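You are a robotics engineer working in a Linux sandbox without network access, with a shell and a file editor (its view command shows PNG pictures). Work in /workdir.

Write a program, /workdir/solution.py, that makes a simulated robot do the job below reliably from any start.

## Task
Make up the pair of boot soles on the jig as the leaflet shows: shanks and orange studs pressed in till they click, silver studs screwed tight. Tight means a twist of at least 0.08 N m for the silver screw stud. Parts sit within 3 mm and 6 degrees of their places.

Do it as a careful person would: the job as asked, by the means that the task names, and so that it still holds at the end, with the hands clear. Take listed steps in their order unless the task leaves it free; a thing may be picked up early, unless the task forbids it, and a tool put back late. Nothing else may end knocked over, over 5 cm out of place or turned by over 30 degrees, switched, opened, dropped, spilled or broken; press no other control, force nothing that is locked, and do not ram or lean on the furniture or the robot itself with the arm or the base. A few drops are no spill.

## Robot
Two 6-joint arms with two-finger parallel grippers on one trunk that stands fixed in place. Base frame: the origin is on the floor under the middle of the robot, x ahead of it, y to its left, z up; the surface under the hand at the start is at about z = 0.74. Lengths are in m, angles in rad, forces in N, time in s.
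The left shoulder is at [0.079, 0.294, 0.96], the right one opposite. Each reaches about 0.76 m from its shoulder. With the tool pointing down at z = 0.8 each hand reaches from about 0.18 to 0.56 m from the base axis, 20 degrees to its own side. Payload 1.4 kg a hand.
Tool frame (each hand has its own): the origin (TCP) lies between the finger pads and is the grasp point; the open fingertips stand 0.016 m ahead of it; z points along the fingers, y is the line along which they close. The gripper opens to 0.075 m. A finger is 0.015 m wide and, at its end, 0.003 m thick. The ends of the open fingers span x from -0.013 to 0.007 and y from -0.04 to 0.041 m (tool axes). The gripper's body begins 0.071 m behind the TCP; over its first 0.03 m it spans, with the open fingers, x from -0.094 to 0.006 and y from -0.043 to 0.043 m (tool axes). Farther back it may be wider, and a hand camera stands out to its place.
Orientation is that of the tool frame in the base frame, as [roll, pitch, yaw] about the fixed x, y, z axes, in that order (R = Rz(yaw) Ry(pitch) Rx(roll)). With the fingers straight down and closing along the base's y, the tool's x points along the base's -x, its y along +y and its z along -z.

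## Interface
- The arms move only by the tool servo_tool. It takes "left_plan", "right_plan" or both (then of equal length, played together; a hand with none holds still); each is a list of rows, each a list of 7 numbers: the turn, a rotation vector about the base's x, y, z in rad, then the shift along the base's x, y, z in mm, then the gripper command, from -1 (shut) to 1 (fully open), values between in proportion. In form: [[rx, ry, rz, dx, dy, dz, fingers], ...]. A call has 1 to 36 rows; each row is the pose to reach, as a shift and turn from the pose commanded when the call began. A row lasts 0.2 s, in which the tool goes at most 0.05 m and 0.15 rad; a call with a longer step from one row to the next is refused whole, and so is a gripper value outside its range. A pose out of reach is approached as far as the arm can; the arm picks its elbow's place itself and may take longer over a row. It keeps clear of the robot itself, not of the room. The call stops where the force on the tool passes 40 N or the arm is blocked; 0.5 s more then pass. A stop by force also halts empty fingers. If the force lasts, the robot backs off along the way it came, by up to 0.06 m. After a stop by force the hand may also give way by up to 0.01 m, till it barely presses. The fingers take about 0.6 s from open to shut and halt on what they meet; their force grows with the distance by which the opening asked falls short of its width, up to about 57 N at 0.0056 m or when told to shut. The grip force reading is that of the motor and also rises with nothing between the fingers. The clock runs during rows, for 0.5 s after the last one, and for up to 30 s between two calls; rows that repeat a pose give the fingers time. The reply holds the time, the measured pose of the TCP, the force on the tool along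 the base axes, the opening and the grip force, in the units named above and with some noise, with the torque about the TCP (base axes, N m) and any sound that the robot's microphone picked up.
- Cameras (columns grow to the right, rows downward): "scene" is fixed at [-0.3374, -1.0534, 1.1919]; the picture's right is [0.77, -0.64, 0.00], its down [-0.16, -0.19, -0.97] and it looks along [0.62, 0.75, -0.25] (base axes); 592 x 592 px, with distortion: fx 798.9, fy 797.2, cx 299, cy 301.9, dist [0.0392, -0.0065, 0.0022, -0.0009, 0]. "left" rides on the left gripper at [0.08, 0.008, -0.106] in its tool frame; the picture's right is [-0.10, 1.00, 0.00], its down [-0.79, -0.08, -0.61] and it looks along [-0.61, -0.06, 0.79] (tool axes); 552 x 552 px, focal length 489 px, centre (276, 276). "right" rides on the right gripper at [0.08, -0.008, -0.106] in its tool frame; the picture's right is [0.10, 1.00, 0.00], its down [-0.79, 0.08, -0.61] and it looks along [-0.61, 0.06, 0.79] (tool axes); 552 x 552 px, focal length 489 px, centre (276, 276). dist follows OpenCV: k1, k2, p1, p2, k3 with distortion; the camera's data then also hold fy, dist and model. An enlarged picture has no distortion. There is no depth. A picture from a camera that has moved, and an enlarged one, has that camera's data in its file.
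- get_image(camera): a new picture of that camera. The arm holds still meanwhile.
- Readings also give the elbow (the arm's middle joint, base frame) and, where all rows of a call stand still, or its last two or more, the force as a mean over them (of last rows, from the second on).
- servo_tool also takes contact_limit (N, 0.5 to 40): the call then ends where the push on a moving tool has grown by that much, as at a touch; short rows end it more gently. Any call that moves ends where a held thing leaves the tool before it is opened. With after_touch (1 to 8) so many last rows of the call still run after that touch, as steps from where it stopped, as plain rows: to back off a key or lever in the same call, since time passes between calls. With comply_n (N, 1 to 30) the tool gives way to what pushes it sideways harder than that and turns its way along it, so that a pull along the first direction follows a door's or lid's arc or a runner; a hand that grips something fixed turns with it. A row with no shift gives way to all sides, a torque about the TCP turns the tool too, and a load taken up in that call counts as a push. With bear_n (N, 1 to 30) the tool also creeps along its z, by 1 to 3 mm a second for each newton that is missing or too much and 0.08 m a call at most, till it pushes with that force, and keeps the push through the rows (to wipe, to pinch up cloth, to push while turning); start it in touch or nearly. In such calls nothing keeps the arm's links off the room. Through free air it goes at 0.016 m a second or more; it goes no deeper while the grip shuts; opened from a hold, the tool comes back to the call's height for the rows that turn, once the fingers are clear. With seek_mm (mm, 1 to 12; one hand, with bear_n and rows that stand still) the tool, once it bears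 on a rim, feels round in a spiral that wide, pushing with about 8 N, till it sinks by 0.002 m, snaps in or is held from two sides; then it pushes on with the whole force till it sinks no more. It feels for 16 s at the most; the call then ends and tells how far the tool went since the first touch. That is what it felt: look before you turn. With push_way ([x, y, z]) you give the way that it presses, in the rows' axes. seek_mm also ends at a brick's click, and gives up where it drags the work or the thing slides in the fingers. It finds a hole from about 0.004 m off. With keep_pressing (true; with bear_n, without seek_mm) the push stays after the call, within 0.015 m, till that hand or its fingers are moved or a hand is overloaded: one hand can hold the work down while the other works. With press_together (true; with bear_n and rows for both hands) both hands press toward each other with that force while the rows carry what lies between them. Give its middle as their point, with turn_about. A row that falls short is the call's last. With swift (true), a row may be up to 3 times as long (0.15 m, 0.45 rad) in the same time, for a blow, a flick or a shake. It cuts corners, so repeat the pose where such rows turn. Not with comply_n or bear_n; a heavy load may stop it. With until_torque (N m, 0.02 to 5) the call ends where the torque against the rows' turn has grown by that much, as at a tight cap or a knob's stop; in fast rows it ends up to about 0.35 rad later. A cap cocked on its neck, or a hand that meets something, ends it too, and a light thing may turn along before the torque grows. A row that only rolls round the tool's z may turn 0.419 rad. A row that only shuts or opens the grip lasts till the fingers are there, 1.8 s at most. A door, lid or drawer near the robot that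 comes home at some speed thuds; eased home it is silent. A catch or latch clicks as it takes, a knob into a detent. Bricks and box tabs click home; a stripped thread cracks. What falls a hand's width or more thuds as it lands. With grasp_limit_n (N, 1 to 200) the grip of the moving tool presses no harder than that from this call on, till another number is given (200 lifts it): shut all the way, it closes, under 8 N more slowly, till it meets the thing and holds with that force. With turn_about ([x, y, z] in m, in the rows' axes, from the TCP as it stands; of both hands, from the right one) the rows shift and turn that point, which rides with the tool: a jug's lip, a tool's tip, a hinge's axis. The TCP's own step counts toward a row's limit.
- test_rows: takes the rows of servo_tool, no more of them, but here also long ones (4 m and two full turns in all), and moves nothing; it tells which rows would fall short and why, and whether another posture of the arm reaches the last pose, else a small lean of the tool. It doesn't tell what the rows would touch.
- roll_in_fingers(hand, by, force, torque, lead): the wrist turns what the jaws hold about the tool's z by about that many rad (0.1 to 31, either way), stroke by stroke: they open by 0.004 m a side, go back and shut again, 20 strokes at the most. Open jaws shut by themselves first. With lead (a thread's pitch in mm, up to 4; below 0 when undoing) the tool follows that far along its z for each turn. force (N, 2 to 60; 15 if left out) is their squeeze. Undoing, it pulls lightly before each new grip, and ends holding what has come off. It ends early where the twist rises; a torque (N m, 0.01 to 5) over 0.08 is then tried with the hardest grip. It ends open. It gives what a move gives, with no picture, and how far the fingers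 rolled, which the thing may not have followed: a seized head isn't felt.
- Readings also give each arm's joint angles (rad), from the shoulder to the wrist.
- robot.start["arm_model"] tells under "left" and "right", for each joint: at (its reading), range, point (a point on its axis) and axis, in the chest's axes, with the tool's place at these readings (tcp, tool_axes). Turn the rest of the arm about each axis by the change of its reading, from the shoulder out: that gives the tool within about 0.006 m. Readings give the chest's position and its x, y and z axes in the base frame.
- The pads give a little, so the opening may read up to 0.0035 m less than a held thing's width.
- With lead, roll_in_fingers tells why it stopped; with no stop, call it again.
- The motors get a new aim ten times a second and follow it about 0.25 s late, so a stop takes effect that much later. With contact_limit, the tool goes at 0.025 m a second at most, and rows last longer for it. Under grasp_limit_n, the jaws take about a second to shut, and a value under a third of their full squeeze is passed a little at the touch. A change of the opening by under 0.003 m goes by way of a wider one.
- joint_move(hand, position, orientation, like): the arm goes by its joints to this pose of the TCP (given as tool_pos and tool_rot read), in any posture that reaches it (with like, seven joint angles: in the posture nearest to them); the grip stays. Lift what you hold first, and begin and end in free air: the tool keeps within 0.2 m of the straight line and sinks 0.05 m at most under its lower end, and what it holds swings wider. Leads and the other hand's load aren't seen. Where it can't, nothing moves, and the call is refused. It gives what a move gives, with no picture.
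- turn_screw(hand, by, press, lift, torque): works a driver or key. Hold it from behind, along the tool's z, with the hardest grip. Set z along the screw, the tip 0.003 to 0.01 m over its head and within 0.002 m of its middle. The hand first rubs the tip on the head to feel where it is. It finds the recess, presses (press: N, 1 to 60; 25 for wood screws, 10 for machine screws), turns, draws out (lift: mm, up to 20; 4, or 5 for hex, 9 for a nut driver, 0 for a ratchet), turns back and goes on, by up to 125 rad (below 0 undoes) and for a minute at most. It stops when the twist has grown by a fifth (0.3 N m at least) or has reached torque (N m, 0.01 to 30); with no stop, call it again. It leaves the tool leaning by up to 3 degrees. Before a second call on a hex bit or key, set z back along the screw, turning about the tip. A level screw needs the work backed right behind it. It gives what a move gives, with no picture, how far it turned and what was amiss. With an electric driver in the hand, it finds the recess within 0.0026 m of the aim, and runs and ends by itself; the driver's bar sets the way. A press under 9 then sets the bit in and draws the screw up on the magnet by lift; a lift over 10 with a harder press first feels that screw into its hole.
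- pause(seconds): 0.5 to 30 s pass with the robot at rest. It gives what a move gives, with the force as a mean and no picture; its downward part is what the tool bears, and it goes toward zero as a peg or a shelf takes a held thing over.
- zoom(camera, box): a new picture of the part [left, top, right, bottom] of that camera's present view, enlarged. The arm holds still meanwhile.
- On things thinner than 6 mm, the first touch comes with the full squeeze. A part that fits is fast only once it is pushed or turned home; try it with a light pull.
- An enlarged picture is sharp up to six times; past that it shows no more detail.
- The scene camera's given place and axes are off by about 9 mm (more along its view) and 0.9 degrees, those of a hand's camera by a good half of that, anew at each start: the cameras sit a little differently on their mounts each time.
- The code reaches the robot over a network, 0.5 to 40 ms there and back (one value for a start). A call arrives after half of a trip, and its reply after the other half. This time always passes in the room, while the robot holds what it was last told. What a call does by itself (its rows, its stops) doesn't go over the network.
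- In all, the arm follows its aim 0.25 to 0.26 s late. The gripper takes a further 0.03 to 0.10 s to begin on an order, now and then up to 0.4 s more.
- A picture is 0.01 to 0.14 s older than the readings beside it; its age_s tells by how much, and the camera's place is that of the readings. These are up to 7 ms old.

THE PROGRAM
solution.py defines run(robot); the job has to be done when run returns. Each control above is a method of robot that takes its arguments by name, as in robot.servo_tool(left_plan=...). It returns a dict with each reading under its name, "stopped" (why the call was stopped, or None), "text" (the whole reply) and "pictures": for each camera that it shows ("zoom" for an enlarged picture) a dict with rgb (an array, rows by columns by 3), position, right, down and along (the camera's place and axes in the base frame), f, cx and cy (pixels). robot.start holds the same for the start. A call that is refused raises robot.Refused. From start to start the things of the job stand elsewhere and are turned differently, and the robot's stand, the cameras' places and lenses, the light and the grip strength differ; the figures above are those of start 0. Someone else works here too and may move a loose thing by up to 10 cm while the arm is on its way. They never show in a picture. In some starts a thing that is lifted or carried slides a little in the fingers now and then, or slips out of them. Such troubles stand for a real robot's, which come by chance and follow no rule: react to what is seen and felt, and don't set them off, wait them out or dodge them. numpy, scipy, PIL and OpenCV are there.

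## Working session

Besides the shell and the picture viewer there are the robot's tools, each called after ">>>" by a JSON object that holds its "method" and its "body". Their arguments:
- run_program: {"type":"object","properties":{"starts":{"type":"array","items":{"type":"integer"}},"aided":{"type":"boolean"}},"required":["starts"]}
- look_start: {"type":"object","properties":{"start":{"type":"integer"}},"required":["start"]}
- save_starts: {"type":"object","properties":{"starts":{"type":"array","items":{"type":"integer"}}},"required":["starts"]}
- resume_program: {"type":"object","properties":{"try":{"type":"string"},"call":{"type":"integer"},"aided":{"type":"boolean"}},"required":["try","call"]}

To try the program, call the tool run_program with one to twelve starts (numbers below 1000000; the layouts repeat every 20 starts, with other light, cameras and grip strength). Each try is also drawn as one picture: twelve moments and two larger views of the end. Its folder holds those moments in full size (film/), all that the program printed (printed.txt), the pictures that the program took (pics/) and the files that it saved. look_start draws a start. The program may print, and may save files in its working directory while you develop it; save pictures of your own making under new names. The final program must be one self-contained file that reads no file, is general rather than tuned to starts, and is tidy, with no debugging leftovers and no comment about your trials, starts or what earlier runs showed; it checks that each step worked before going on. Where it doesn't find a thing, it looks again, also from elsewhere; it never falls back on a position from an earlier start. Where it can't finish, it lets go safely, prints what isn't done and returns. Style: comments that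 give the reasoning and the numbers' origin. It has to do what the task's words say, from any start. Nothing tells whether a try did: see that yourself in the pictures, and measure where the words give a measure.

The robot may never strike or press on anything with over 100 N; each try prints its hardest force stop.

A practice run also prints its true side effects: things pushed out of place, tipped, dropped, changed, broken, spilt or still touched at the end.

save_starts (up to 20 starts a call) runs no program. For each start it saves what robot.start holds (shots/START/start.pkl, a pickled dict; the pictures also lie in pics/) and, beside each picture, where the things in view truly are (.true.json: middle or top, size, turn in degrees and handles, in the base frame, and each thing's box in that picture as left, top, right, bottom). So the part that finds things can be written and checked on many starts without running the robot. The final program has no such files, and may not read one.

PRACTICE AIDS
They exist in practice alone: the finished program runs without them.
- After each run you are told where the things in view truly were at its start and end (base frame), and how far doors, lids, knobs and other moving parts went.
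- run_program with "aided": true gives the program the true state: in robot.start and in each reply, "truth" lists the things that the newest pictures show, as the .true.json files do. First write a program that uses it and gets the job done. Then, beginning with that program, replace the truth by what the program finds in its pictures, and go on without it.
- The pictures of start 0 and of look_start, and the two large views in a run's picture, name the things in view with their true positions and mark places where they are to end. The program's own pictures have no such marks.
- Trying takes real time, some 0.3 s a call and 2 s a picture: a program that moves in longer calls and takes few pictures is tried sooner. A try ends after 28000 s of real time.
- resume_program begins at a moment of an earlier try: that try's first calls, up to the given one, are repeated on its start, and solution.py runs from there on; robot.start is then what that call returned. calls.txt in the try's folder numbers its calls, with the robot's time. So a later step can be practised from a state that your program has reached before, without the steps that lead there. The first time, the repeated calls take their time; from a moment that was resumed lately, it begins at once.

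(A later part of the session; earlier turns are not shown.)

```bash
cd /workdir && cat src/c_vision.py
```

```text
# ---------------------------------------------------------------- pictures

class View:
    """One picture, the camera's pose as the arm believes it, and what hides the scene in it."""

    def __init__(self, picture, camera):
        self.picture, self.rgb = picture, np.asarray(picture["rgb"])
        self.f = picture["f"]
        self.centre = np.array([picture["cx"], picture["cy"]], float)
        self.camera = camera
        self.hidden = np.zeros(self.rgb.shape[:2], np.uint8)
        self.channels = {}

    def channel(self, name):
        """Ratios of colours, as logarithms: they change little with the light."""
        if name not in self.channels:
            colour = np.log(self.rgb.astype(np.float32) + 12)
            r, g, b = colour.transpose(2, 0, 1)
            self.channels[name] = np.ascontiguousarray({
                "blue": b - r, "orange": r - g, "yellow": g - b, "grey": b - g, "red": r, "deep": b,
                "dark": -np.maximum(r, b), "ink": -(r + g + b) / 3, "colour": colour}[name])
        return self.channels[name]

    def project(self, T, P):
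        Q = at(inv(self.camera) @ T, P)
        return Q[..., :2] / np.maximum(Q[..., 2:], 5 * MM) * self.f + self.centre

    def sample(self, image, uv, outside=np.nan):
        m = (uv - 0.5).astype(np.float32).reshape(len(uv), -1, 2)
        values = cv2.remap(image, m, None, cv2.INTER_LINEAR, borderValue=(outside,) * 3)
        return values.reshape(uv.shape[:-1] + image.shape[2:])

    def sees(self, uv):
        return self.sample(self.hidden, uv, 255) == 0

    def hide(self, T, P, convex=True, margin=3):
        """Marks the pixels that a body covers."""
        uv = np.round(self.project(T, P)).astype(np.int32)
        uv = cv2.convexHull(uv) if convex else uv
        cv2.fillPoly(self.hidden, [uv], 255)
        cv2.polylines(self.hidden, [uv], True, 255, 2 * margin + 1)

    def ground(self, uv, z):
        """Where a pixel's ray meets the level z."""
        ray = self.camera[:3, :3] @ np.r_[(np.asarray(uv) - self.centre) / self.f, 1]
        return self.camera[:3, 3] + ray * (z - self.camera[2, 3]) / min(ray[2], -1e-3)

    def plan(self, image, z, area, cell):
        """An image laid out on the level z as seen from above; nan where it is not seen."""
        x, y = np.meshgrid(np.arange(*area[0], cell), np.arange(*area[1], cell))
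        uv = self.project(np.eye(4), np.stack([x, y, np.full(x.shape, z)], -1))
        return np.where(self.sees(uv), self.sample(image, uv), np.nan)


class Marks:
    """Points on a thing's contours, with the contour's direction D at each.

    Kind "edge": the channel is higher on the left of D, seen from the camera; kind "line": it is
    higher on a stripe `width` wide; kind "step": the colour changes in any way. Less contrast than `least` does not count."""

    def __init__(self, P, D, channel, kind, least, width=0.0):
        self.P, self.D, self.channel, self.kind, self.least, self.width = P, D, channel, kind, least, width

    def placed(self, T):
        return Marks(at(T, self.P), self.D @ T[:3, :3].T, self.channel, self.kind, self.least, self.width)

    def only(self, keep):
        return Marks(self.P[keep], self.D[keep], self.channel, self.kind, self.least, self.width)

    def beside(self, view, T, body):
        """Those marks that lie outside a convex body's silhouette."""
        hull = cv2.convexHull(view.project(T, body).astype(np.float32))
        return self.only(np.array([cv2.pointPolygonTest(hull, (float(u), float(v)), True) < -1
                                   for u, v in view.project(T, self.P)], bool))

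    def lay(self, view, T):
        """The points in sight, their pixels, and the contour's outward normals there."""
        uv = view.project(T, self.P)
        t = view.project(T, self.P + self.D * 0.1 * MM) - uv
        n = np.c_[-t[:, 1], t[:, 0]] / np.maximum(norm(t, axis=1), 1e-9)[:, None]
        ok = view.sees(uv) if len(uv) else np.zeros(0, bool)
        return self.P[ok], uv[ok], n[ok]

    def contrast(self, view, uv, n, blur):
        """How well the picture shows this kind of contour at these pixels."""
        key = (self.channel, blur)
        if key not in view.channels:
            view.channels[key] = cv2.GaussianBlur(view.channel(self.channel), (0, 0), blur)
        image = view.channels[key]
        gap = 2.5 * blur + self.width * view.f / 0.4 if self.kind == "line" else 1.5 * blur
        inner, outer = view.sample(image, uv - gap * n), view.sample(image, uv + gap * n)
        c = inner - outer
        if self.kind == "line":
            c = view.sample(image, uv) - (inner + outer) / 2 - abs(c) / 4
        elif self.kind == "step":
            c = norm(c, axis=-1)
        return np.nan_to_num(c) / self.least * view.sees(uv)

    def trace(self, view, uv, n, reach):
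        """Along each normal, the offset in pixels of the best contour, and whether there is one."""
        s = np.arange(-reach - 0.5, reach + 0.6, 0.5)
        c = self.contrast(view, uv[:, None] + n[:, None] * s[:, None], n[:, None], 0.8)
        peak = (c[:, 1:-1] >= c[:, :-2]) & (c[:, 1:-1] > c[:, 2:])
        i = 1 + np.argmax(peak * c[:, 1:-1] * (1 - 0.5 * (s[1:-1] / reach) ** 2), 1)
        rows = np.arange(len(c))
        a, b, d = c[rows, i - 1], c[rows, i], c[rows, i + 1]
        offset = s[i] + 0.25 * (a - d) / np.minimum(a - 2 * b + d, -1e-6)
        return offset, (b > 1) & peak[rows, i - 1]


class Fit:
    """A thing's pose from its contours in a view, held near a guess.

    `marks(view, T)` lists the contours; `slack` is how far the guess may be off, as three shifts
    along and three turns about the thing's own axes through `pivot`. Afterwards T is the pose and
    share the part of the contour in sight that was met.

    Blur makes every edge show up to a pixel inside or outside its place. On a part 60 pixels wide
    that would pass for 4 mm of depth, so each kind of edge has its swell as a further unknown."""

    def __init__(self, view, marks, guess, slack, pivot=(0, 0, 0), search=14):
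        self.view, self.marks, self.guess, self.pivot = view, marks, guess, np.asarray(pivot, float)
        swells = [0.7 if m.kind == "edge" else 0.3 if m.kind == "step" else 0.05 for m in marks(view, guess)]
        self.slack = np.r_[slack, swells]
        self.x = np.zeros(len(self.slack))
        self.share, self.count, self.doubt = 0.0, 0, self.slack
        if search > 4:
            self.slide(search)
        for reach in [r for r in (16, 11, 7) if r < search * 0.6] + [5, 3.5, 2.5, 2]:
            self.refine(reach)
        self.T = self.moved(self.x)

    def moved(self, x):
        return self.guess @ pose(x[:3]) @ about(self.pivot, x[3:6])

    def laid(self):
        """For each kind of contour in sight: it, its points, their pixels and normals, and its number."""
        T = self.moved(self.x)
        found = [(m, *m.lay(self.view, T)) for m in self.marks(self.view, T)]
        return [(*f, np.full(len(f[1]), k)) for k, f in enumerate(found) if len(f[1])]

    def slide(self, search):
        """Slides the whole pattern over the picture first, so that no contour takes its neighbour's place."""
        laid = self.laid()
        if not laid:
            return
        step = max(1.0, search / 12)
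        g = np.arange(-12, 13) * step
        shifts = np.stack(np.meshgrid(g, g), -1).reshape(-1, 2)
        score = sum(np.clip(m.contrast(self.view, uv[:, None] + shifts, n[:, None], step), 0, 2).sum(0)
                    for m, _, uv, n, _ in laid)
        best = shifts[np.argmax(score * (1 - 0.15 * (norm(shifts, axis=1) / search) ** 2))]
        P, uv, n, kind = (np.concatenate([f[k] for f in laid]) for k in (1, 2, 3, 4))
        self.solve(P, uv + best, n, kind, 3 * step)

    def refine(self, reach):
        laid = self.laid()
        if not laid:
            return
        traced = [m.trace(self.view, uv, n, reach) for m, _, uv, n, _ in laid]
        P, uv, n, kind = (np.concatenate([f[k] for f in laid]) for k in (1, 2, 3, 4))
        offset, ok = (np.concatenate([t[k] for t in traced]) for k in (0, 1))
        miss = self.solve(P[ok], (uv + n * offset[:, None])[ok], n[ok], kind[ok], reach / 3.5)
        self.count = int((abs(miss) < 1.2).sum())
        self.share = self.count / len(P)

    def solve(self, P, uv, n, kind, scale):
        """Gauss-Newton steps in which a point counts the less the farther it is off."""
        def misses(x):
            return ((self.view.project(self.moved(x), P) - uv) * n).sum(1) + x[6:][kind]
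        for _ in range(5):
            r = misses(self.x)
            J = np.c_[np.stack([(misses(self.x + d) - r) / 1e-6 for d in np.eye(6, len(self.x)) * 1e-6], 1),
                      np.eye(len(self.x) - 6)[kind]]
            w = 1 / (1 + (r / scale) ** 2) / (2 * scale) ** 2
            H = J.T @ (J * w[:, None]) + np.diag(self.slack ** -2.0)
            self.x = self.x - np.linalg.solve(H, J.T @ (w * r) + self.x / self.slack ** 2)
        self.doubt = np.sqrt(np.diag(inv(H)))
        return misses(self.x)


def slack(shift, lift, lean, turn):
    """Room for a fit: level and upright shifts in mm, lean and turn in degrees."""
    return [shift * MM, shift * MM, lift * MM, lean * DEG, lean * DEG, turn * DEG]


def rim(view, T, body, channel, least, kind="edge", step=2.5):
    """Marks on the silhouette of a convex body, `step` pixels apart."""
    uv = view.project(T, body).astype(np.float32)
    order = cv2.convexHull(uv, clockwise=True, returnPoints=False)[:, 0]
    run = np.r_[0, np.cumsum(norm(np.roll(uv[order], -1, 0) - uv[order], axis=1))]
    s = np.arange(step / 2, run[-1], max(step, run[-1] / 250))
    i = np.searchsorted(run, s) - 1
    a, d = body[order[i]], body[np.roll(order, -1)[i]] - body[order[i]]
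    return Marks(a + d * ((s - run[i]) / np.diff(run)[i])[:, None], d / norm(d, axis=1)[:, None],
                 channel, kind, least)


def rounds(centres, radius, step):
    parts = [along(circle(radius, c[2], 96, c), step) for c in centres]
    return np.vstack([p[0] for p in parts]), np.vstack([p[1] for p in parts])


def sole_marks(side):
    """The painted rings, the holes' mouths and the top face's edge."""
    studs = on_sole(side, ORANGE_HOLES + SILVER_HOLES)
    rings = Marks(*rounds(studs, RING_RADIUS, 1.5 * MM), "red", "line", 0.1, 1 * MM)
    mouths = [rounds(on_sole(side, PIN_HOLES), 3.9 * MM, 1.5 * MM), rounds(studs, 3.1 * MM, 1.5 * MM),
              rounds(on_sole(side, SHANK_HOLES), 2.8 * MM, 1.5 * MM)]
    holes = Marks(np.vstack([m[0] for m in mouths]), -np.vstack([m[1] for m in mouths]), "deep", "edge", 0.2)
    P, D = along(sole_outline(side), 3 * MM)

    def marks(view, T, floor=None):
        # Where the side wall shows, the edge is a step to darker blue; elsewhere to another colour.
        wall = (np.cross(D, UP) * (at(inv(T), view.camera[:3, 3]) - P)).sum(1) > 0
        return [rings, holes, Marks(P[wall], D[wall], "deep", "edge", 0.12),
                Marks(P[~wall], D[~wall], "blue", "edge", 0.25)]
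    return marks


def silver_marks(view, T, floor=None):
    """The steel mirrors what is round it, so any change of colour counts: on the hexagon's
    edges that face the camera, and on the cone's outline."""
    eye = at(inv(T), view.camera[:3, 3])
    P, D = along(HEXAGON, 0.8 * MM)
    foot = Marks(P, D, "colour", "step", 0.12)
    facing = (np.cross(D, UP) * (eye - P)).sum(1) > 0
    shoulder = foot.placed(pose(UP * HEXAGON_HEIGHT))
    return [foot.only(facing), shoulder.only(facing), shoulder.only(~facing).beside(view, T, SILVER_CONE),
            rim(view, T, SILVER_CONE, "colour", 0.12, "step")]


def pegged_marks(body, channel, least, pegs):
    """The outline of a body and, as far as they show over the level `floor`, of its pegs."""
    def marks(view, T, floor=np.inf):
        found = [rim(view, T, body, channel, least)]
        for place, length in pegs:
            peg = lathe([(2.8, 0), (2.8, 1.3 - length / MM), (1.5, -length / MM)]) + place
            found[0] = found[0].beside(view, T, peg)
            side = rim(view, T, peg, channel, least).beside(view, T, body)
            found.append(side.only(at(T, side.P)[:, 2] > floor))
        return found
    return marks


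def bar_marks(view, T, floor=None):
    P, D = rounds([(x, 0, BAR_BODY[:, 2].max()) for x in (-PIN_Y, PIN_Y)], 3.9 * MM, 1 * MM)
    return [rim(view, T, BAR_BODY, "yellow", 0.15), Marks(P, -D, "red", "edge", 0.15)]


def print_marks(side):
    """The outline of a sole, printed on the jig."""
    return Marks(*along(sole_outline(side), 3 * MM), "ink", "line", 0.025, 0.5 * MM).placed(
        pose([0, SIDES[side] * PIN_Y, 0]))


def plate_sides():
    P, D = along(PLATE, 4 * MM)
    return Marks(P, D, "grey", "edge", 0.08).only(abs(D[:, 0]) > 0.5)


def sight_jig(view):
    """First the grey plate, which faces the robot give or take; then its edges; then the print."""
    T = find_shape(view, view.channel("grey") > -0.22, PLATE, JIG_Z, np.arange(-40, 41, 4) * DEG)
    edges = Marks(*along(PLATE, 4 * MM), "grey", "edge", 0.08)
    T = Fit(view, lambda *_: [edges], T, slack(15, 12, 4, 4), MIDDLE, 36).T
    prints = [print_marks(side) for side in SIDES]
    fit = Fit(view, lambda *_: prints, T, slack(8, 8, 3, 3), MIDDLE, 24)
    return fit if good(fit, 200, 0.7) else None


def finger_points(opening, sign):
    return (FINGER + [0, opening / 2, 0]) * [1, sign, 1]


def finger_marks(opening):
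    parts = []
    for sign in (1, -1):
        F = finger_points(opening, sign)
        for a, b, n in zip(F, F[1:], (14, 14, 4, 8, 16)):
            t = np.linspace(0.3, 0.6, n) if n == 4 else np.linspace(0.1, 0.85, n)
            parts.append((a + t[:, None] * (b - a), np.tile(sign * (b - a) / norm(b - a), (n, 1))))
    return Marks(np.vstack([p[0] for p in parts]), np.vstack([p[1] for p in parts]), "dark", "edge", 0.15)


def hide_gripper(view, T, opening, margin=3):
    for sign in (1, -1):
        F = finger_points(opening, sign)
        root = np.array([[8 * MM, sign * (opening / 2 + 30 * MM), -66 * MM], [8 * MM, sign * opening / 2, -66 * MM],
                         [-75 * MM, sign * (opening / 2 + 2 * MM), -66 * MM]])
        pad = F[3] - UP * 27 * MM
        view.hide(T, np.vstack([F[1:5], pad, F[4] + (F[5] - F[4]) * 0.48]), margin=margin)
        view.hide(T, np.vstack([F[:2], pad, F[4] + (F[5] - F[4]) * 0.48, root]), margin=margin)
    view.hide(T, np.array([[x, y, z] for x, z in ((6, -54), (20, -85)) for y in (-90, 90)]) * MM)


def find_shape(view, mask, outline, z, yaws):
    """The pose at which a level outline best covers a colour mask and leaves its surroundings free."""
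    cell, size, found = 2 * MM, 100, []
    plan = np.nan_to_num(view.plan(mask.astype(np.float32) * 2 - 1, z, BENCH, cell)).astype(np.float32)
    for yaw in yaws:
        corners = np.round(((outline - MIDDLE) @ rot(UP * yaw).T)[:, :2] / cell + size).astype(np.int32)
        pattern = np.zeros((2 * size + 1,) * 2, np.float32)
        cv2.polylines(pattern, [corners], True, -0.7, 9)
        cv2.fillPoly(pattern, [corners], 1)
        _, score, _, (i, j) = cv2.minMaxLoc(cv2.filter2D(plan, -1, pattern, borderType=cv2.BORDER_CONSTANT))
        found.append((score, BENCH[0][0] + i * cell, BENCH[1][0] + j * cell, z, yaw))
    return flat(*max(found)[1:]) @ pose(-MIDDLE)


def find_bodies(view, mask, body, z, yaws=(0.0,)):
    """Poses, on the level z, at which a convex body's silhouette covers a blob of the mask."""
    mask = cv2.morphologyEx((mask & (view.hidden == 0)).astype(np.uint8), cv2.MORPH_OPEN, np.ones((3, 3)))
    count, labels, stats, centres = cv2.connectedComponentsWithStats(mask)
    found = []
    for k in np.flatnonzero(stats[1:, cv2.CC_STAT_AREA] > 60) + 1:
        x, y, _ = view.ground(centres[k] + 0.5, z + body[:, 2].max() / 2)
        blob, best = labels == k, (0, None)
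        for yaw in yaws:
            drawn = np.zeros_like(mask)
            uv = view.project(flat(x, y, z, yaw), body) - 0.5
            cv2.fillPoly(drawn, [cv2.convexHull(np.round(uv).astype(np.int32))], 1)
            drawn = (drawn > 0) & (view.hidden == 0)
            best = max(best, ((drawn & blob).sum() / (drawn | blob).sum(), flat(x, y, z, yaw)), key=lambda b: b[0])
        if best[0] > 0.5:
            found.append(best[1])
    return found


def good(fit, count, share=0.6):
    return fit.count >= count and fit.share >= share


class Part:
    """A kind of loose part: its shape and looks, and how the fingers may take it.

    It is gripped across its x axis, at `waist`, where it is `width` wide, and looks the same again
    after a turn by `period`. `pins` lists where it meets what it is put on, as (point, height over
    its seat at which they meet). A part that stands free may be gripped askew by one of `skews`,
    since the closing fingers turn it; one that stands in holes by fingers that lean by `rolls`."""

    waist, middle = pose(UP * 0.7 * MM), np.zeros(3)
    pitch = 1.5         # degrees by which one picture may change its pitch in the fingers
    skews = rolls = shifts = (0,)
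    least_tilt = 25
    pegged = True
    sure = 0.75         # the share of its contours that a true fit meets
    top = 0.0           # height of its origin over the ground

    def __init__(self, name, body, width, period, pins, mask, marks, **more):
        self.name, self.body, self.width, self.period = name, body, width * MM, period * DEG
        self.pins, self.mask, self.marks = pins, mask, marks
        self.entered = 2 * MM
        self.__dict__.update(more)

    def hide(self, view, T):
        view.hide(T, self.body)

    def settled(self, T):
        """A measured pose, made level on the board or the table if it is nearly that."""
        for z in (BOARD_Z + self.top, TABLE_Z + self.top):
            if abs(at(T, self.middle)[2] - z) < 4 * MM and lean_of(T) < 2 * DEG:
                return flat(*T[:2, 3], z, yaw_of(T))
        return T

    def footprint(self):
        hull = cv2.convexHull(self.body[:, :2].astype(np.float32), returnPoints=False)[:, 0]
        return along(self.body[hull] * [1, 1, 0], 3 * MM)[0]

    def fits_on(self, view, z, room, search):
        guesses = find_bodies(view, self.mask(view), self.body, z, np.arange(0, self.period, 6 * DEG))
        fits = [Fit(view, self.marks, T, room, search=search) for T in guesses]
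        return [fit for fit in fits if good(fit, 20, 0.5)]

    def find(self, view):
        """The poses of all parts of this kind that stand in the board's holes."""
        return [fit.T for fit in self.fits_on(view, BOARD_Z, slack(4, 0.5, 0.1, 5), 8)]


class Bar(Part):
    """Shifted or fallen, it may also lie on the table, on the soles or across other things."""

    def find(self, view):
        fits = [fit for z in (BOARD_Z, TABLE_Z, JIG_Z + SOLE_THICK)
                for fit in self.fits_on(view, z, slack(8, 0.5, 0.1, 5), 24)]
        if not fits:
            return []
        level = max(fits, key=lambda fit: fit.count)
        free = Fit(view, self.marks, level.T, slack(8, 12, 6, 5), search=20)
        return [free.T if free.count > 1.1 * level.count else level.T]


class Sole(Part):
    """Gripped at its waist, whose sides are parallel but run 3 degrees askew."""

    def __init__(self, side):
        self.outline, self.side = sole_outline(side), side
        super().__init__(
            side + " sole", np.vstack([self.outline, self.outline - UP * SOLE_THICK]), 51, 360,
            list(zip(on_sole(side, PIN_HOLES), (HEEL_PIN, TOE_PIN))), lambda view: view.channel("blue") > 0.35, sole_marks(side), middle=MIDDLE, skews=(0, 10, 20),
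            waist=pose(on_sole(side, (34, -3.8)) - UP * SOLE_THICK, rot(UP * SIDES[side] * 3 * DEG)),
            least_tilt=28, top=SOLE_THICK, pegged=False)

    def hide(self, view, T):
        for z in (0, -SOLE_THICK / 2, -SOLE_THICK):
            view.hide(T, self.outline + UP * z, convex=False)

    def sight(self, view):
        T = find_shape(view, self.mask(view), self.outline, BOARD_Z + SOLE_THICK, np.arange(-90, 90, 4) * DEG)
        fit = Fit(view, self.marks, T, slack(15, 12, 4, 4), MIDDLE, 28)
        return fit if good(fit, 300, 0.7) else None

    def find(self, view):
        fit = self.sight(view)
        return [fit.T] if fit else []


def above_ground(view, channel):
    """A channel less its middle value in the picture, which is the wood's."""
    return view.channel(channel) - np.median(view.channel(channel)[view.hidden == 0])


# The masks' limits lie about halfway between the wood and the part.
SOLES = {side: Sole(side) for side in SIDES}
BAR = Bar("clamp bar", BAR_BODY, 18, 180, [(np.array([x, 0, 0]), HEEL_PIN - SOLE_THICK) for x in (-PIN_Y, PIN_Y)],
           lambda v: (v.channel("yellow") > 0.75) & (v.channel("orange") < 0.5), bar_marks,
           skews=range(0, 55, 3), shifts=(0, 20, 40), pegged=False)
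SHANK_PEGS = [(np.array([x * MM, 0, 0]), PEG_LENGTH) for x in (-20, 20)]
SHANK = Part("shank", SHANK_BODY, 13.4, 180, SHANK_PEGS, lambda v: above_ground(v, "dark") > 0.7,
             pegged_marks(SHANK_BODY, "dark", 0.2, SHANK_PEGS), rolls=range(0, 18, 2))
ORANGE_PEG = [(np.zeros(3), ORANGE_PEG_LENGTH)]
ORANGE = Part("orange stud", ORANGE_BODY, 15, 6, ORANGE_PEG, lambda v: v.channel("orange") > 0.55,
              pegged_marks(ORANGE_BODY, "orange", 0.12, ORANGE_PEG), sure=0.6, pitch=0.3)
# The TCP lies 44 mm beside the wrist's axis and 185 mm below its middle. Leaning by 13 degrees
# puts the wrist right over the stud, so that it does the screwing nearly alone.
SILVER = Part("silver stud", SILVER_BODY, 15, 60, [(np.zeros(3), PEG_LENGTH)],
              lambda v: (above_ground(v, "grey") > 0.07) & (above_ground(v, "dark") < 0.9), silver_marks,
              least_tilt=13, entered=0.6 * MM, sure=0.6, pitch=0.3)
```

```bash
cd /workdir && cat src/d_joints.py src/e_arm.py src/g_run.py
```

```text
# ---------------------------------------------------------------- the arms

class Joints:
    """One arm's kinematics, from the model that the robot gives."""

    USED = [0, 1, 3, 4, 5, 6]       # the third of the seven joints is a dummy
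    # Straighter than this the elbow gains under 10 mm of reach, and the robot's own solver balks.
    STRAIGHTEST = 0.6

    def __init__(self, model, chest):
        self.home = np.array(model["at"])[self.USED]
        self.low, self.high = (np.array(model["range"])[self.USED] + [0.04, -0.04]).T
        self.low[2] = self.STRAIGHTEST
        self.points = at(chest, model["point"])[self.USED]
        axes = np.array(model["axis"])[self.USED] @ chest[:3, :3].T
        self.axes = axes / norm(axes, axis=1)[:, None]
        self.tool = chest @ pose(model["tcp"], squared(np.array(model["tool_axes"]).T))

    def forward(self, q):
        """The tool's pose, and how it shifts and turns with each joint."""
        T, axes, points = np.eye(4), [], []
        for axis, point, angle in zip(self.axes, self.points, q - self.home):
            axes.append(T[:3, :3] @ axis)
            points.append(at(T, point))
            T = T @ about(point, axis * angle)
        T = T @ self.tool
        return T, np.vstack([np.cross(axes, T[:3, 3] - points).T, np.transpose(axes)])

    def place(self, q):
        return self.forward(q)[0]

    def solve(self, T, q, limits=True):
        """Joint angles for a pose, starting from q. Out of reach, the lean gives way before the place."""
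        weight = np.array([1, 1, 1, 0.1, 0.1, 0.1])
        low, high = (self.low, self.high) if limits else (-np.inf, np.inf)
        for _ in range(40):
            now, J = self.forward(q)
            e, J = weight * gap(now, T), weight[:, None] * J
            step = np.linalg.solve(J.T @ J + 1e-6 * np.eye(6), J.T @ e)
            free = ~((q <= low) & (step < 0) | (q >= high) & (step > 0))
            step = np.linalg.solve((J * free).T @ (J * free) + 1e-6 * np.eye(6), (J * free).T @ e)
            q = np.clip(q + step * min(1, 0.3 / max(abs(step).max(), 1e-9)), low, high)
            if abs(step).max() < 1e-4:
                break
        return q


def camera_pose(picture):
    return pose(picture["position"], squared(np.array([picture[k] for k in ("right", "down", "along")]).T))


class Arm:
    """One arm with its camera. `read` is the tool's pose as the motors tell it, T as it truly is."""

    # What the readings do not show, and how large it may be: an offset in each joint, the droop
    # of the three pitch joints at full reach, and a lean of the whole arm.
    ERROR_SPREAD = np.array([1.5, 1.5, 1.5, 2, 2.5, 2.5, 1, 1, 1, 1, 1.5]) * DEG
    # The first joint has some 3 mm of play and the others stick. Coming down at this slant, always
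    # outward and round the same way, leaves every joint in the same state at each arrival.
    SLANT = 0.3
    STIFFNESS = np.array([80, 80, 80, 13, 11, 11])      # N m per rad: torque readings over the joints' lag
    TRAVEL_Z = TABLE_Z + 0.085      # of the TCP: fingers and load clear the pins by 25 mm or more

    def __init__(self, robot, side):
        start = robot.start
        self.robot, self.side, self.sign = robot, side, SIDES[side]
        chest = pose(start["chest position"], squared(np.transpose(start["chest axes"])))
        self.joints = Joints(start["arm_model"][side], chest)
        self.errors = np.zeros(len(self.ERROR_SPREAD))
        self.note(start)
        self.sent = self.rest = self.read
        self.grip, self.clicked = 1.0, False
        self.lead = np.zeros(6)     # by how much a command must lead the tool at the foot of the slant
        self.mount = inv(self.read) @ camera_pose(start["pictures"][side])

    def note(self, reply):
        self.reply = reply
        self.opening = reply[self.side + "_grip_width"]
        self.read = pose(reply[self.side + "_tool_pos"],
                         Rotation.from_euler("xyz", reply[self.side + "_tool_rot"]).as_matrix())
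        self.q = self.joints.solve(self.read, np.array(reply[self.side + "_joint angles"])[Joints.USED], False)

    @property
    def T(self):
        return self.truly(self.q, self.errors)

    def truly(self, q, errors):
        lever = -self.joints.forward(q)[1][2, 1:4] / 0.4
        T = self.joints.place(q + errors[:6] + np.r_[0, errors[6:9] * lever, 0, 0])
        return about(self.joints.points[0], [*errors[9:], 0]) @ T

    def angles(self, T):
        """The joint readings at which the tool truly has this pose, or comes nearest to it."""
        q = self.joints.solve(T, self.joints.home)
        for _ in range(2):
            q = self.joints.solve(nudged(T, gap(self.truly(q, self.errors), self.joints.place(q))), q)
        return q

    def aim(self, T):
        return self.joints.place(self.angles(T))

    def reaches(self, T):
        """With 6 mm to spare, for what the next picture may add."""
        T = pose(self.outward(T) * 6 * MM) @ T
        miss = gap(self.truly(self.angles(T), self.errors), T)
        return norm(miss[:3]) < 0.5 * MM and norm(miss[3:]) < 0.4 * DEG

    def bearing(self, T):
        """The heading from the shoulder to a pose."""
        x, y, _ = T[:3, 3] - self.joints.points[0]
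        return np.arctan2(y, x)

    def outward(self, T):
        return rot(UP * self.bearing(T))[:, 0]

    def over(self, T, height):
        """The pose on the slanted way down to T."""
        return pose(rot(UP * self.bearing(T)) @ [-self.SLANT, self.sign * self.SLANT, 1] * height) @ T

    def send(self, poses, **options):
        """Plays commanded poses, one a row, and returns why the call stopped early, if it did."""
        for first in range(0, len(poses), 36):
            part = poses[first:first + 36]
            steps = [gap(self.sent, T) for T in part]
            rows = [[float(x) for x in (*s[3:], *s[:3] / MM, self.grip)] for s in steps]
            try:
                self.note(self.robot.servo_tool(**{self.side + "_plan": rows}, **options))
            except self.robot.Refused as refusal:
                raise Trouble(f"the {self.side} arm refused a move: {refusal}")
            heard = str(self.reply.get("heard"))        # a part snaps in, and pops when it is pulled out again
            if "snap" in heard or "pop" in heard:
                self.clicked = heard.rfind("snap") > heard.rfind("pop")
            self.sent = part[-1]
            if self.reply["stopped"]:
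                self.sent = self.read
                return self.reply["stopped"]

    def play(self, poses):
        """Ends with two rows at rest, so that the readings hold for the next picture."""
        stopped = self.send(poses + poses[-1:] * 2)
        if stopped:
            raise Trouble(f"the {self.side} arm was stopped: {stopped}")

    @staticmethod
    def rows_for(start, end, pace):
        way = gap(start, end)
        return int(max(norm(way[:3]) / pace, norm(way[3:]) / 0.125)) + 1

    def line(self, start, end, pace):
        """Commanded poses along a straight line, all within reach."""
        n, poses, q = self.rows_for(start, end, pace), [], self.q
        for t in np.arange(1, n) / n:
            q = self.joints.solve(nudged(start, gap(start, end) * t), q)
            poses.append(self.joints.place(q))
        return poses + [end]

    def swing(self, start, end):
        """Commanded poses on the joints' own way, which never winds the wrist past its stops; kept from sagging."""
        a, b = (self.joints.solve(T, self.joints.home) for T in (start, end))
        floor, fine = min(start[2, 3], end[2, 3]), []
        for q in np.linspace(a, b, 100):
            T = self.joints.place(q)
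            fine.append(self.joints.place(self.joints.solve(raised(T, max(0, floor - T[2, 3])), q)))
        poses = [start]
        for T, following in zip(fine, fine[1:] + [end]):
            if self.rows_for(poses[-1], following, 45 * MM) > 1:
                poses += self.line(poses[-1], T, 45 * MM)
        return poses[1:] + self.line(poses[-1], end, 45 * MM)

    def go(self, T, opening=None):
        """Up, across and down the slant to T, to within the few millimetres that the arm trails."""
        def high(T):
            return self.aim(raised(T, max(0, self.TRAVEL_Z - T[2, 3])))
        lead, top, poses = self.over(T, 25 * MM), self.T, [self.sent]
        if top[2, 3] < self.TRAVEL_Z:       # slowly at first, while pegs or pins may still be in their holes
            top = raised(top, 22 * MM)
            poses += self.line(poses[-1], self.aim(top), 7 * MM)
        if opening is not None:             # only now, with the fingers clear of what they have let go
            self.send(poses[1:])
            self.set_jaws(opening)
            poses = [self.sent]
        way = gap(top, lead)
        if norm(way[:2]) > 25 * MM or norm(way[3:]) > 15 * DEG:
            poses += self.line(poses[-1], high(top), 25 * MM)
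            poses += self.swing(poses[-1], high(lead))
        poses += self.line(poses[-1], self.aim(lead), 25 * MM)
        self.play(poses[1:] + self.line(poses[-1], self.aim(T), 7 * MM))
        self.lead = gap(self.T, T)

    def land(self, T):
        """Backs off up the slant and comes down it anew, to rest at T, in the air. Returns the miss.

        Small corrections would be lost in the joints' friction or overshoot. A fresh approach with
        a corrected lead comes to rest within about 0.5 mm, and 1 mm in height."""
        poses = [self.sent]
        back = self.over(self.T, max(0, T[2, 3] + 12 * MM - self.T[2, 3]))
        for stop, pace in ((back, 12), (self.over(T, 17 * MM), 12), (self.over(T, 6 * MM), 7), (T, 3)):
            poses += self.line(poses[-1], self.reachable(nudged(self.aim(stop), self.lead)), pace * MM)
        self.rest = poses[-1]
        self.play(poses[1:])
        miss = gap(self.T, T)
        self.lead = self.lead + 0.6 * miss
        return miss[:3]

    def settle(self, T):
        """Lands again and again, until the miss is small."""
        for _ in range(4):
            x, y, z = self.land(T)
            if np.hypot(x, y) < 1.3 * MM and abs(z) < 1 * MM:
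                return

    def reachable(self, command):
        return self.joints.place(self.joints.solve(command, self.q))

    def creep(self, T):
        """Straight to a pose close by. The command keeps the lead that it has over the tool."""
        self.rest = self.reachable(nudged(self.sent, gap(self.T, T)))
        self.play(self.line(self.sent, self.rest, 3 * MM))

    def loaded(self, point, force):
        """The command that puts this force on a point, beyond what the command `rest` does.

        A command that simply lies lower would send so soft an arm skating outward. Instead each
        joint's command leads by just the torque that the force needs, over its stiffness."""
        torques = self.joints.forward(self.q)[1].T @ np.r_[force, np.cross(point - self.T[:3, 3], force)]
        return self.joints.place(self.joints.solve(self.rest, self.q, False) + torques / self.STIFFNESS)

    def press(self, point, force, stir=0.0):
        """Pushes down at a point. Friction alone can hold a part on a chamfer; a sideways force
        `stir` that goes once round lets it slip in."""
        down, poses = -UP * force, [self.sent]
        ring = list(circle(stir, n=6) @ rot(UP * self.bearing(self.T)).T + down) if stir else []
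        for load in [down] + ring + ring[:1] + [down] * bool(stir):
            poses += self.line(poses[-1], self.loaded(point, load), 15 * MM)
        return self.send(poses[1:] + poses[-1:] * 2)

    def fingertips(self):
        """Their lowest point."""
        tips = at(self.T, [CORNER * [a, 1, 1] + [0, b * self.opening / 2, 0] for a in (1, -1) for b in (1, -1)])
        return tips[np.argmin(tips[:, 2])]

    def twist(self):
        """The torque against a clockwise turn, seen from above."""
        return self.reply[self.side + "_ft_torque"][2]

    def set_jaws(self, width):
        """Takes effect with the next rows."""
        self.grip = float(np.clip(2 * width / FULL_OPENING - 1, -1, 1))

    def jaws(self, width):
        self.set_jaws(width)
        self.send([self.sent] * 3)

    def look(self):
        picture = self.robot.get_image(camera=self.side)["pictures"][self.side]
        view = View(picture, self.T @ self.mount)
        hide_gripper(view, self.T, self.opening)
        return view

    def find_mount(self, view):
        """The camera's pose on the gripper, from the outline of the fingers in its picture."""
        bare, marks = View(view.picture, self.mount), finger_marks(self.opening)
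        # The camera may sit 15 mm and a degree off its drawn place.
        fit = Fit(bare, lambda *_: [marks], np.eye(4), slack(6, 8, 0.35, 0.35), self.mount[:3, 3], search=48)
        return inv(fit.T) @ self.mount if fit.share > 0.7 else None

    def calibrate(self, sightings):
        """Finds the arm's errors from sightings (thing, its z, joint readings, its pose in the camera's
        frame): a thing lies level, and in one place from wherever it is seen."""
        n, things = len(self.errors), sorted({s[0] for s in sightings})
        spread = np.array([0.8 * MM, 0.8 * MM, 0.4 * MM, 0.2 * DEG, 0.2 * DEG, 0.2 * DEG])
        first = {k: self.truly(q, self.errors) @ self.mount @ seen for k, _, q, seen in sightings}

        def misses(x):
            places = dict(zip(things, x[n:].reshape(-1, 3)))
            return np.concatenate([x[:n] / self.ERROR_SPREAD] + [
                gap(flat(*places[k][:2], z, places[k][2]), self.truly(q, x[:n]) @ self.mount @ seen) / spread
                for k, z, q, seen in sightings])
        x = np.concatenate([self.errors] + [[*first[k][:2, 3], yaw_of(first[k])] for k in things])
        x = least_squares(misses, x, loss="soft_l1", f_scale=3, xtol=1e-4, ftol=1e-4).x
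        self.errors = x[:n]


# The leaflet's order. No side is named for the clamp bar: it is laid by the arm that finds it.
ORDER = [("sole", "right"), ("sole", "left"), ("clamp bar", None), ("shank", "right"), ("shank", "left"),
         ("orange studs", "left"), ("orange studs", "right"), ("silver studs", "right"), ("silver studs", "left")]


def run(robot):
    fitted, todo = [], list(ORDER)
    workers = {side: Worker(robot, side, fitted) for side in SIDES}

    def use(side):
        """The arms share the space over the jig, so the other one stands aside."""
        workers["left" if side == "right" else "right"].park()
        workers[side].parked = False
        return workers[side]

    try:
        for side in SIDES:
            persist(lambda: use(side).survey())
        while todo:
            kind, side = todo[0]
            worker = use(side or ("right" if use("right").finds(BAR) else "left"))
            for put, part, seat in worker.steps(kind):
                put(part, seat)
                fitted.append((part, seat))
            todo.pop(0)
        print("Both soles are made up.")
    except Trouble as trouble:
        print(f"Stopped, because {trouble}. Not done or not finished:",
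              ", ".join(f"{side or 'the'} {kind}" for kind, side in todo))
    for worker in sorted(workers.values(), key=lambda w: w.parked):
        try:
            persist(worker.withdraw, 2)
        except Trouble as trouble:
            print(f"The {worker.side} hand could not stand aside, because {trouble}.")
```

```bash
cd /workdir && sed -n 1,270p src/f_work.py
```

```text
# ---------------------------------------------------------------- the work

def persist(step, tries=8):
    """Repeats a step that runs into trouble; each try begins by looking again."""
    for left in reversed(range(tries)):
        try:
            return step()
        except Trouble as trouble:
            if not left:
                raise
            print(f"Trying again: {trouble}.")


class Worker:
    """One arm, which makes up the sole on its side, and what it has found out.

    `fitted`, shared by both, lists what is on the jig as (part, seat in the jig's frame)."""

    # Where to aim at each try to get pegs into holes, in mm along and across the camera's line of
    # sight, which tells depth worst. The chamfers catch within 1.6 mm.
    AIMS = [(0, 0), (-1.6, 0), (1.6, 0), (-3.2, 0), (3.2, 0), (0, 1.3), (0, -1.3)]

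    def __init__(self, robot, side, fitted):
        self.arm, self.side, self.sign, self.fitted = Arm(robot, side), side, SIDES[side], fitted
        self.sole = SOLES[side]
        self.jig = self.tray = None
        self.loose = []                     # (part, pose) of what was last seen lying about
        self.part = self.held = None        # what is in the hand, and its pose in the tool's frame
        self.felt = False                   # whether its distance from the camera is known by touch
        self.fast = False                   # whether it has been put in, so that it must not be lifted
        self.parked = False

    def park(self):
        if not self.parked:
            self.arm.go(hand_pose(np.array([0.3, self.sign * 0.36, TABLE_Z + 0.2]), 0, 0))
        self.parked = True

    # ---- finding things

    def search(self, what, spot, first):
        """Looks down at the bench from one place after another, until spot(view) finds the thing."""
        places = [(x, self.sign * y) for x in (0.43, 0.33, 0.53) for y in (0.3, 0.4, 0.18, 0.06, -0.04)]
        for x, y in [first] + sorted(places, key=lambda p: norm(np.subtract(p, first))):
            self.arm.go(hand_pose(np.array([x, y, TABLE_Z + 0.16]), 0, 15 * DEG * (x > 0.5)), FULL_OPENING)
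            found = spot(self.arm.look())
            if found is not None:
                return found
        raise Trouble(f"the {self.side} hand did not find the {what}")

    def jig_marks(self, sides):
        """What shows of the jig on these sides: the printed outline, or the sole that covers it.
        Until both soles are on, the plate's edges count as well."""
        seated = [side for side in sides if any(part is SOLES[side] for part, _ in self.fitted)]
        bare = [print_marks(side) for side in sides if side not in seated]
        bare += [plate_sides()] if bare else []
        return lambda view, T: bare + [m.placed(sole_seat(side)) for side in seated
                                       for m in SOLES[side].marks(view, T @ sole_seat(side))]

    def survey(self):
        """Finds the sole and the jig, and from several views of them the errors of camera and arm."""
        arm, s, sightings, mounts = self.arm, self.sign, [], []

        def keep(thing, z, fit):
            """Returns the thing's pose in the light of all sightings so far."""
            seen = inv(fit.view.camera) @ fit.T
            sightings.append((thing, z, arm.q, seen @ pose(MIDDLE)))
            mounts.extend(m for m in [arm.find_mount(fit.view)] if m is not None)
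            if mounts:
                arm.mount = nudged(arm.mount, np.median([gap(arm.mount, m) for m in mounts], axis=0))
            arm.calibrate(sightings)
            return arm.T @ arm.mount @ seen

        def look_again(T, marks, point, heading, tilt):
            arm.go(hand_pose(at(T, np.array(point) * MM), yaw_of(T) + heading * DEG, tilt * DEG))
            view = arm.look()
            fits = (Fit(view, marks, T, slack(8, 8, 2, 2), MIDDLE, search) for search in (40, 80))
            return next((fit for fit in fits if good(fit, 100, 0.7)), None)

        # Someone may shift the sole between two looks, so each sighting of it stands alone.
        top = BOARD_Z + SOLE_THICK
        self.tray = keep("sole", top, self.search(self.sole.name, self.sole.sight, (0.42, s * 0.4)))
        fit = look_again(self.tray, self.sole.marks, (40, 0, 50), 0, 42)
        self.loose = [(self.sole, keep("sole again", top, fit))] if fit else []
        self.jig = keep("jig", JIG_Z, self.search("jig", sight_jig, (0.41, s * 0.04)))
        for place in ((0, s * 50, 100), -s * 85, 15), ((100, s * 50, 75), -s * 25, 43):
            fit = look_again(self.jig, self.jig_marks(SIDES), *place)
            if fit is None:
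                raise Trouble(f"the {self.side} hand lost sight of the jig")
            self.jig = keep("jig", JIG_Z, fit)
        if not mounts:
            raise Trouble(f"the {self.side} camera did not make out its fingers")

        # A held sole hides its pins and most of the print. So the jig is measured now, with the
        # empty hand, in the very posture in which the sole will be brought.
        seat = raised(self.jig @ sole_seat(self.side), HEEL_PIN)
        arm.go(arm.over(self.grip_at(seat @ self.sole.waist, self.tilt_for(self.sole, sole_seat(self.side))), 8 * MM))
        fit = Fit(arm.look(), self.jig_marks(SIDES), self.jig, slack(3, 2, 0.7, 1), MIDDLE, 20)
        if not good(fit, 60, 0.7):
            raise Trouble(f"the {self.side} hand did not see the jig from close by")
        self.jig = fit.T

    def locate(self, part):
        """The nearest loose part of this kind; looks for it if none is known."""
        def known():
            return min((T for kind, T in self.loose if kind is part), key=lambda T: T[0, 3], default=None)

        def spot(view):
            kinds = [part] if part is self.sole else [BAR, SHANK, ORANGE, SILVER]
            self.loose = [(kind, T) for kind in kinds for T in kind.find(view)
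                          if not (kind.pegged and self.on_jig(T))]
            return known()
        # The small parts stand in line some 130 mm inward of where the sole lay.
        inward = 0 if part is self.sole else -self.sign * 130 * MM
        return known() if known() is not None else self.search(part.name, spot, at(self.tray, [-50 * MM, inward, 0])[:2])

    def on_jig(self, T):
        x, y, _ = at(inv(self.jig), T[:3, 3]) - MIDDLE
        return abs(x) < 0.14 and abs(y) < 0.11

    # ---- taking

    @staticmethod
    def grip_at(waist, tilt, skew=0.0, roll=0.0, opening=0.0):
        """The tool's pose with the lower fingertip 1.6 mm over a part's waist."""
        tilt = min(tilt + np.arcsin(waist[2, 0]), 48 * DEG)
        point = waist[:3, 3] + UP * (1.6 * MM + abs(np.sin(roll)) * opening / 2)
        corner = CORNER * [min(1, tilt / (45 * DEG)) ** 2, 1, 1]       # upright fingers take it in their middle
        return hand_pose(point + UP * (CORNER - corner)[0] * np.sin(tilt), yaw_of(waist) + skew, tilt, roll, corner)

    def tilt_for(self, part, seat):
        """The least lean of the fingers with which the arm reaches this seat. Beyond 47 degrees
        the camera would come down on the parts behind."""
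        waist = raised(self.jig @ seat @ part.waist, part.pins[0][1])
        for tilt in np.arange(part.least_tilt, 48, 2) * DEG:
            if self.arm.reaches(self.grip_at(waist, tilt)):
                break
        return tilt

    @staticmethod
    def opening_for(part, skew, roll):
        """9 mm to spare on each side; less when the fingers lean sideways, as one then stands high."""
        return min(FULL_OPENING, (part.width + 25 * MM * abs(np.sin(skew))) / np.cos(skew) + (12 if roll else 18) * MM
                   + FULL_OPENING * (part.width > 0.04))

    def crowding(self, part, T, shift, skew, others):
        """How many points of the others' outlines are met by the open fingers, or by the part as they turn it."""
        waist = T @ part.waist @ pose([-shift, 0, 0])
        met = np.zeros(len(others), bool)
        for turn in np.linspace(0, skew, 5)[1:]:
            x, y, _ = at(inv(waist @ pose(R=rot(UP * turn))), others).T
            met |= (abs(x - shift) < np.ptp(part.body[:, 0]) / 2 + 2 * MM) & (abs(y) < part.width / 2 + 2 * MM)
        # Up to a stud's height, a leaning finger is 40 mm long and 5 mm thick.
        met |= (abs(x + 8 * MM) < 20 * MM) & (abs(y) < self.opening_for(part, skew, 0) / 2 + 5 * MM)
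        return met.sum()

    def plan_grip(self, part, T, tilt):
        """The turn by which to take a part, how far short of its waist, and the tilt, skew and roll of
        the fingers: within reach, near the tilt asked, and with the other parts out of the way."""
        arm, options = self.arm, []
        others = np.vstack([np.zeros((0, 3))] + [at(P, kind.footprint()) for kind, P in self.loose if P is not T])
        places = np.array([P[:3, 3] - T[:3, 3] for _, P in self.loose if P is not T]).reshape(-1, 3)
        for turn in np.arange(0, 2 * np.pi - 1e-6, part.period):
            turned = T @ pose(R=rot(UP * turn))
            off = wrap(yaw_of(turned @ part.waist) - arm.bearing(turned @ part.waist))
            if abs(off) > 150 * DEG:
                continue
            way = -np.sign(off) * DEG
            in_line = np.clip(1 - abs(places @ turned[:3, 1]) / (16 * MM), 0, 1).sum()      # these spoil the view
            for shift, skew in product(part.shifts, part.skews):
                cost = (abs(off) / DEG / 10 + 5 * in_line + shift + skew
                        + 30 * self.crowding(part, turned, shift * MM, skew * way, others))
                options += [(cost + more + 3 * roll, turn, shift * MM, tilt + more * DEG, skew * way, roll * way)
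                            for more, roll in product(range(0, max(1, 45 - int(tilt / DEG)), 2), part.rolls)]
        for _, turn, shift, *grip in sorted(options):
            if arm.reaches(self.grip_at(T @ pose(R=rot(UP * turn)) @ part.waist @ pose([-shift, 0, 0]), *grip)):
                return turn, shift, grip
        raise Trouble(f"the {part.name} lies out of the {self.side} hand's reach")

    def see_loose(self, part, guess, room):
        fit = Fit(self.arm.look(), part.marks, guess, room, part.middle, 30)
        # Glare can wipe out half of a long outline, but what is left is still plenty.
        if not (good(fit, 30, 0.5) or good(fit, 45, 0.33)) or norm(gap(guess, fit.T)[:3]) > 15 * MM:
            self.loose = []
            raise Trouble(f"the {part.name} is no longer where it was seen")
        return fit.T

    def take(self, part, tilt):
        arm = self.arm
        T = self.locate(part)
        turn, shift, grip = self.plan_grip(part, T, tilt)
        self.loose = [(kind, P) for kind, P in self.loose if P is not T]
        opening = self.opening_for(part, *grip[1:])
        T, waist = T @ pose(R=rot(UP * turn)), part.waist @ pose([-shift, 0, 0])

        def tool():
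            return self.grip_at(T @ waist, *grip, opening)

        arm.go(arm.over(tool(), 22 * MM), opening)
        if part.settled(T) is T:        # it seems to be propped up on something; only a close look tells
            T = self.see_loose(part, T, slack(4, 4, 3, 2))
        propped = part.settled(T) is T
        T = self.see_loose(part, part.settled(T), slack(2, 1.2, 0.3, 2))
        arm.land(raised(tool(), 1.5 * MM))
        T = self.see_loose(part, T, slack(2, 1, 0.3, 2))
        if part is not self.sole and not propped:
            # The camera sees a small part at a grazing angle, so its distance hangs on the height
            # of the ground. A light touch with the fingertips tells that height. The touch also
            # takes up play in the joints, so the place across the fingers is kept from before it.
            arm.press(arm.fingertips(), 2)
            touched = self.see_loose(part, raised(T, arm.fingertips()[2] - T[2, 3]), slack(3, 0.2, 0.3, 2))
            across = rot(UP * heading_of(arm.T))[:, 1]
            T = pose(across * (gap(touched, T)[:3] @ across)) @ touched
        arm.settle(tool())
        # Fingers that close much askew ride up on a part, so they only turn it, for the next try.
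        askew = abs(grip[1]) > 31 * DEG
        arm.jaws(part.width + 8 * MM if askew else 0)
        width, arm.clicked = arm.opening, False
        if askew or abs(width - part.width) > 4 * MM:
            arm.jaws(opening)
            self.loose = []
            raise Trouble(f"the {part.name} lay askew" if askew else
                          f"the fingers closed to {width / MM:.0f} mm on the {part.name}")
        # The closing fingers centre the part and square it up, but leave its pitch.
        T = T @ waist
        T = inv(arm.T) @ flat(*T[:3, 3], heading_of(arm.T)) @ pose(R=rot([0, -np.arcsin(T[2, 0]) * propped, 0]))
        T[1, 3] = 0
        self.part, self.held = part, T @ inv(waist)

    # ---- putting

    def carried(self):
        return self.arm.T @ self.held

    def sight(self):
        """The direction from the camera to the held part."""
        way = self.carried()[:3, 3] - (self.arm.T @ self.arm.mount)[:3, 3]
        return way / norm(way)

    def see_held(self, view, floor):
        """Measures how the part sits in the fingers; what is below `floor` is in a hole."""
        arm, part, guess = self.arm, self.part, self.carried()

        def measure(T, shift, pitch, search):
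            # Between the pads it can slide and pitch, but hardly anything else.
            room = np.r_[np.array([1, 0.5, 1]) * shift * MM, np.array([1.2, 1, 1.2]) * pitch * DEG]
            return Fit(view, lambda *seen: part.marks(*seen, floor), T, room, part.waist[:3, 3], search)
        fit = measure(guess, 1.2, part.pitch, 4)
        # It may have slid, most likely lengthways. A new place must fit clearly better.
        length = np.ptp(part.body[:, 0])
        for slide, pitch, search in [(0, part.pitch, 16), (0, 5, 32), (0, 5, 56)] + [
                (k * length / 16, 5, 32) for k in (1, -1, 2, -2)]:
            if not good(fit, 20, part.sure):
                moved = measure(measure(guess @ pose([slide, 0, 0]), 5, pitch, search).T, 3.5, pitch, 4)
                fit = moved if good(moved, 1.3 * fit.count, 0.9 * part.sure) else fit
        if not good(fit, 12, 0.35):
            raise Trouble(f"the {part.name} does not show in the fingers as it should")
        # A small part's size tells its distance to some 3 mm only. Unless it has plainly slid,
        # the distance is kept from the grip, or as it was felt.
        shift, sight = fit.T[:3, 3] - guess[:3, 3], self.sight()
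        slid = norm(np.cross(shift, sight)) > 1.5 * MM
        keep = (part.pegged or self.felt) and not (slid and abs(shift @ sight) > 4 * MM)
        self.held = inv(arm.T) @ pose(-sight * (shift @ sight) * keep) @ fit.T
        self.felt &= not slid

    def see_jig(self, view, jig, room):
        for kind, seat in self.fitted:
            if kind not in SOLES.values():
                kind.hide(view, jig @ seat)
        sides = [self.side] if self.part.pegged else SIDES
        fit = Fit(view, self.jig_marks(sides), jig, room, MIDDLE, 20 if room[0] > 1.5 * MM else 8)
```

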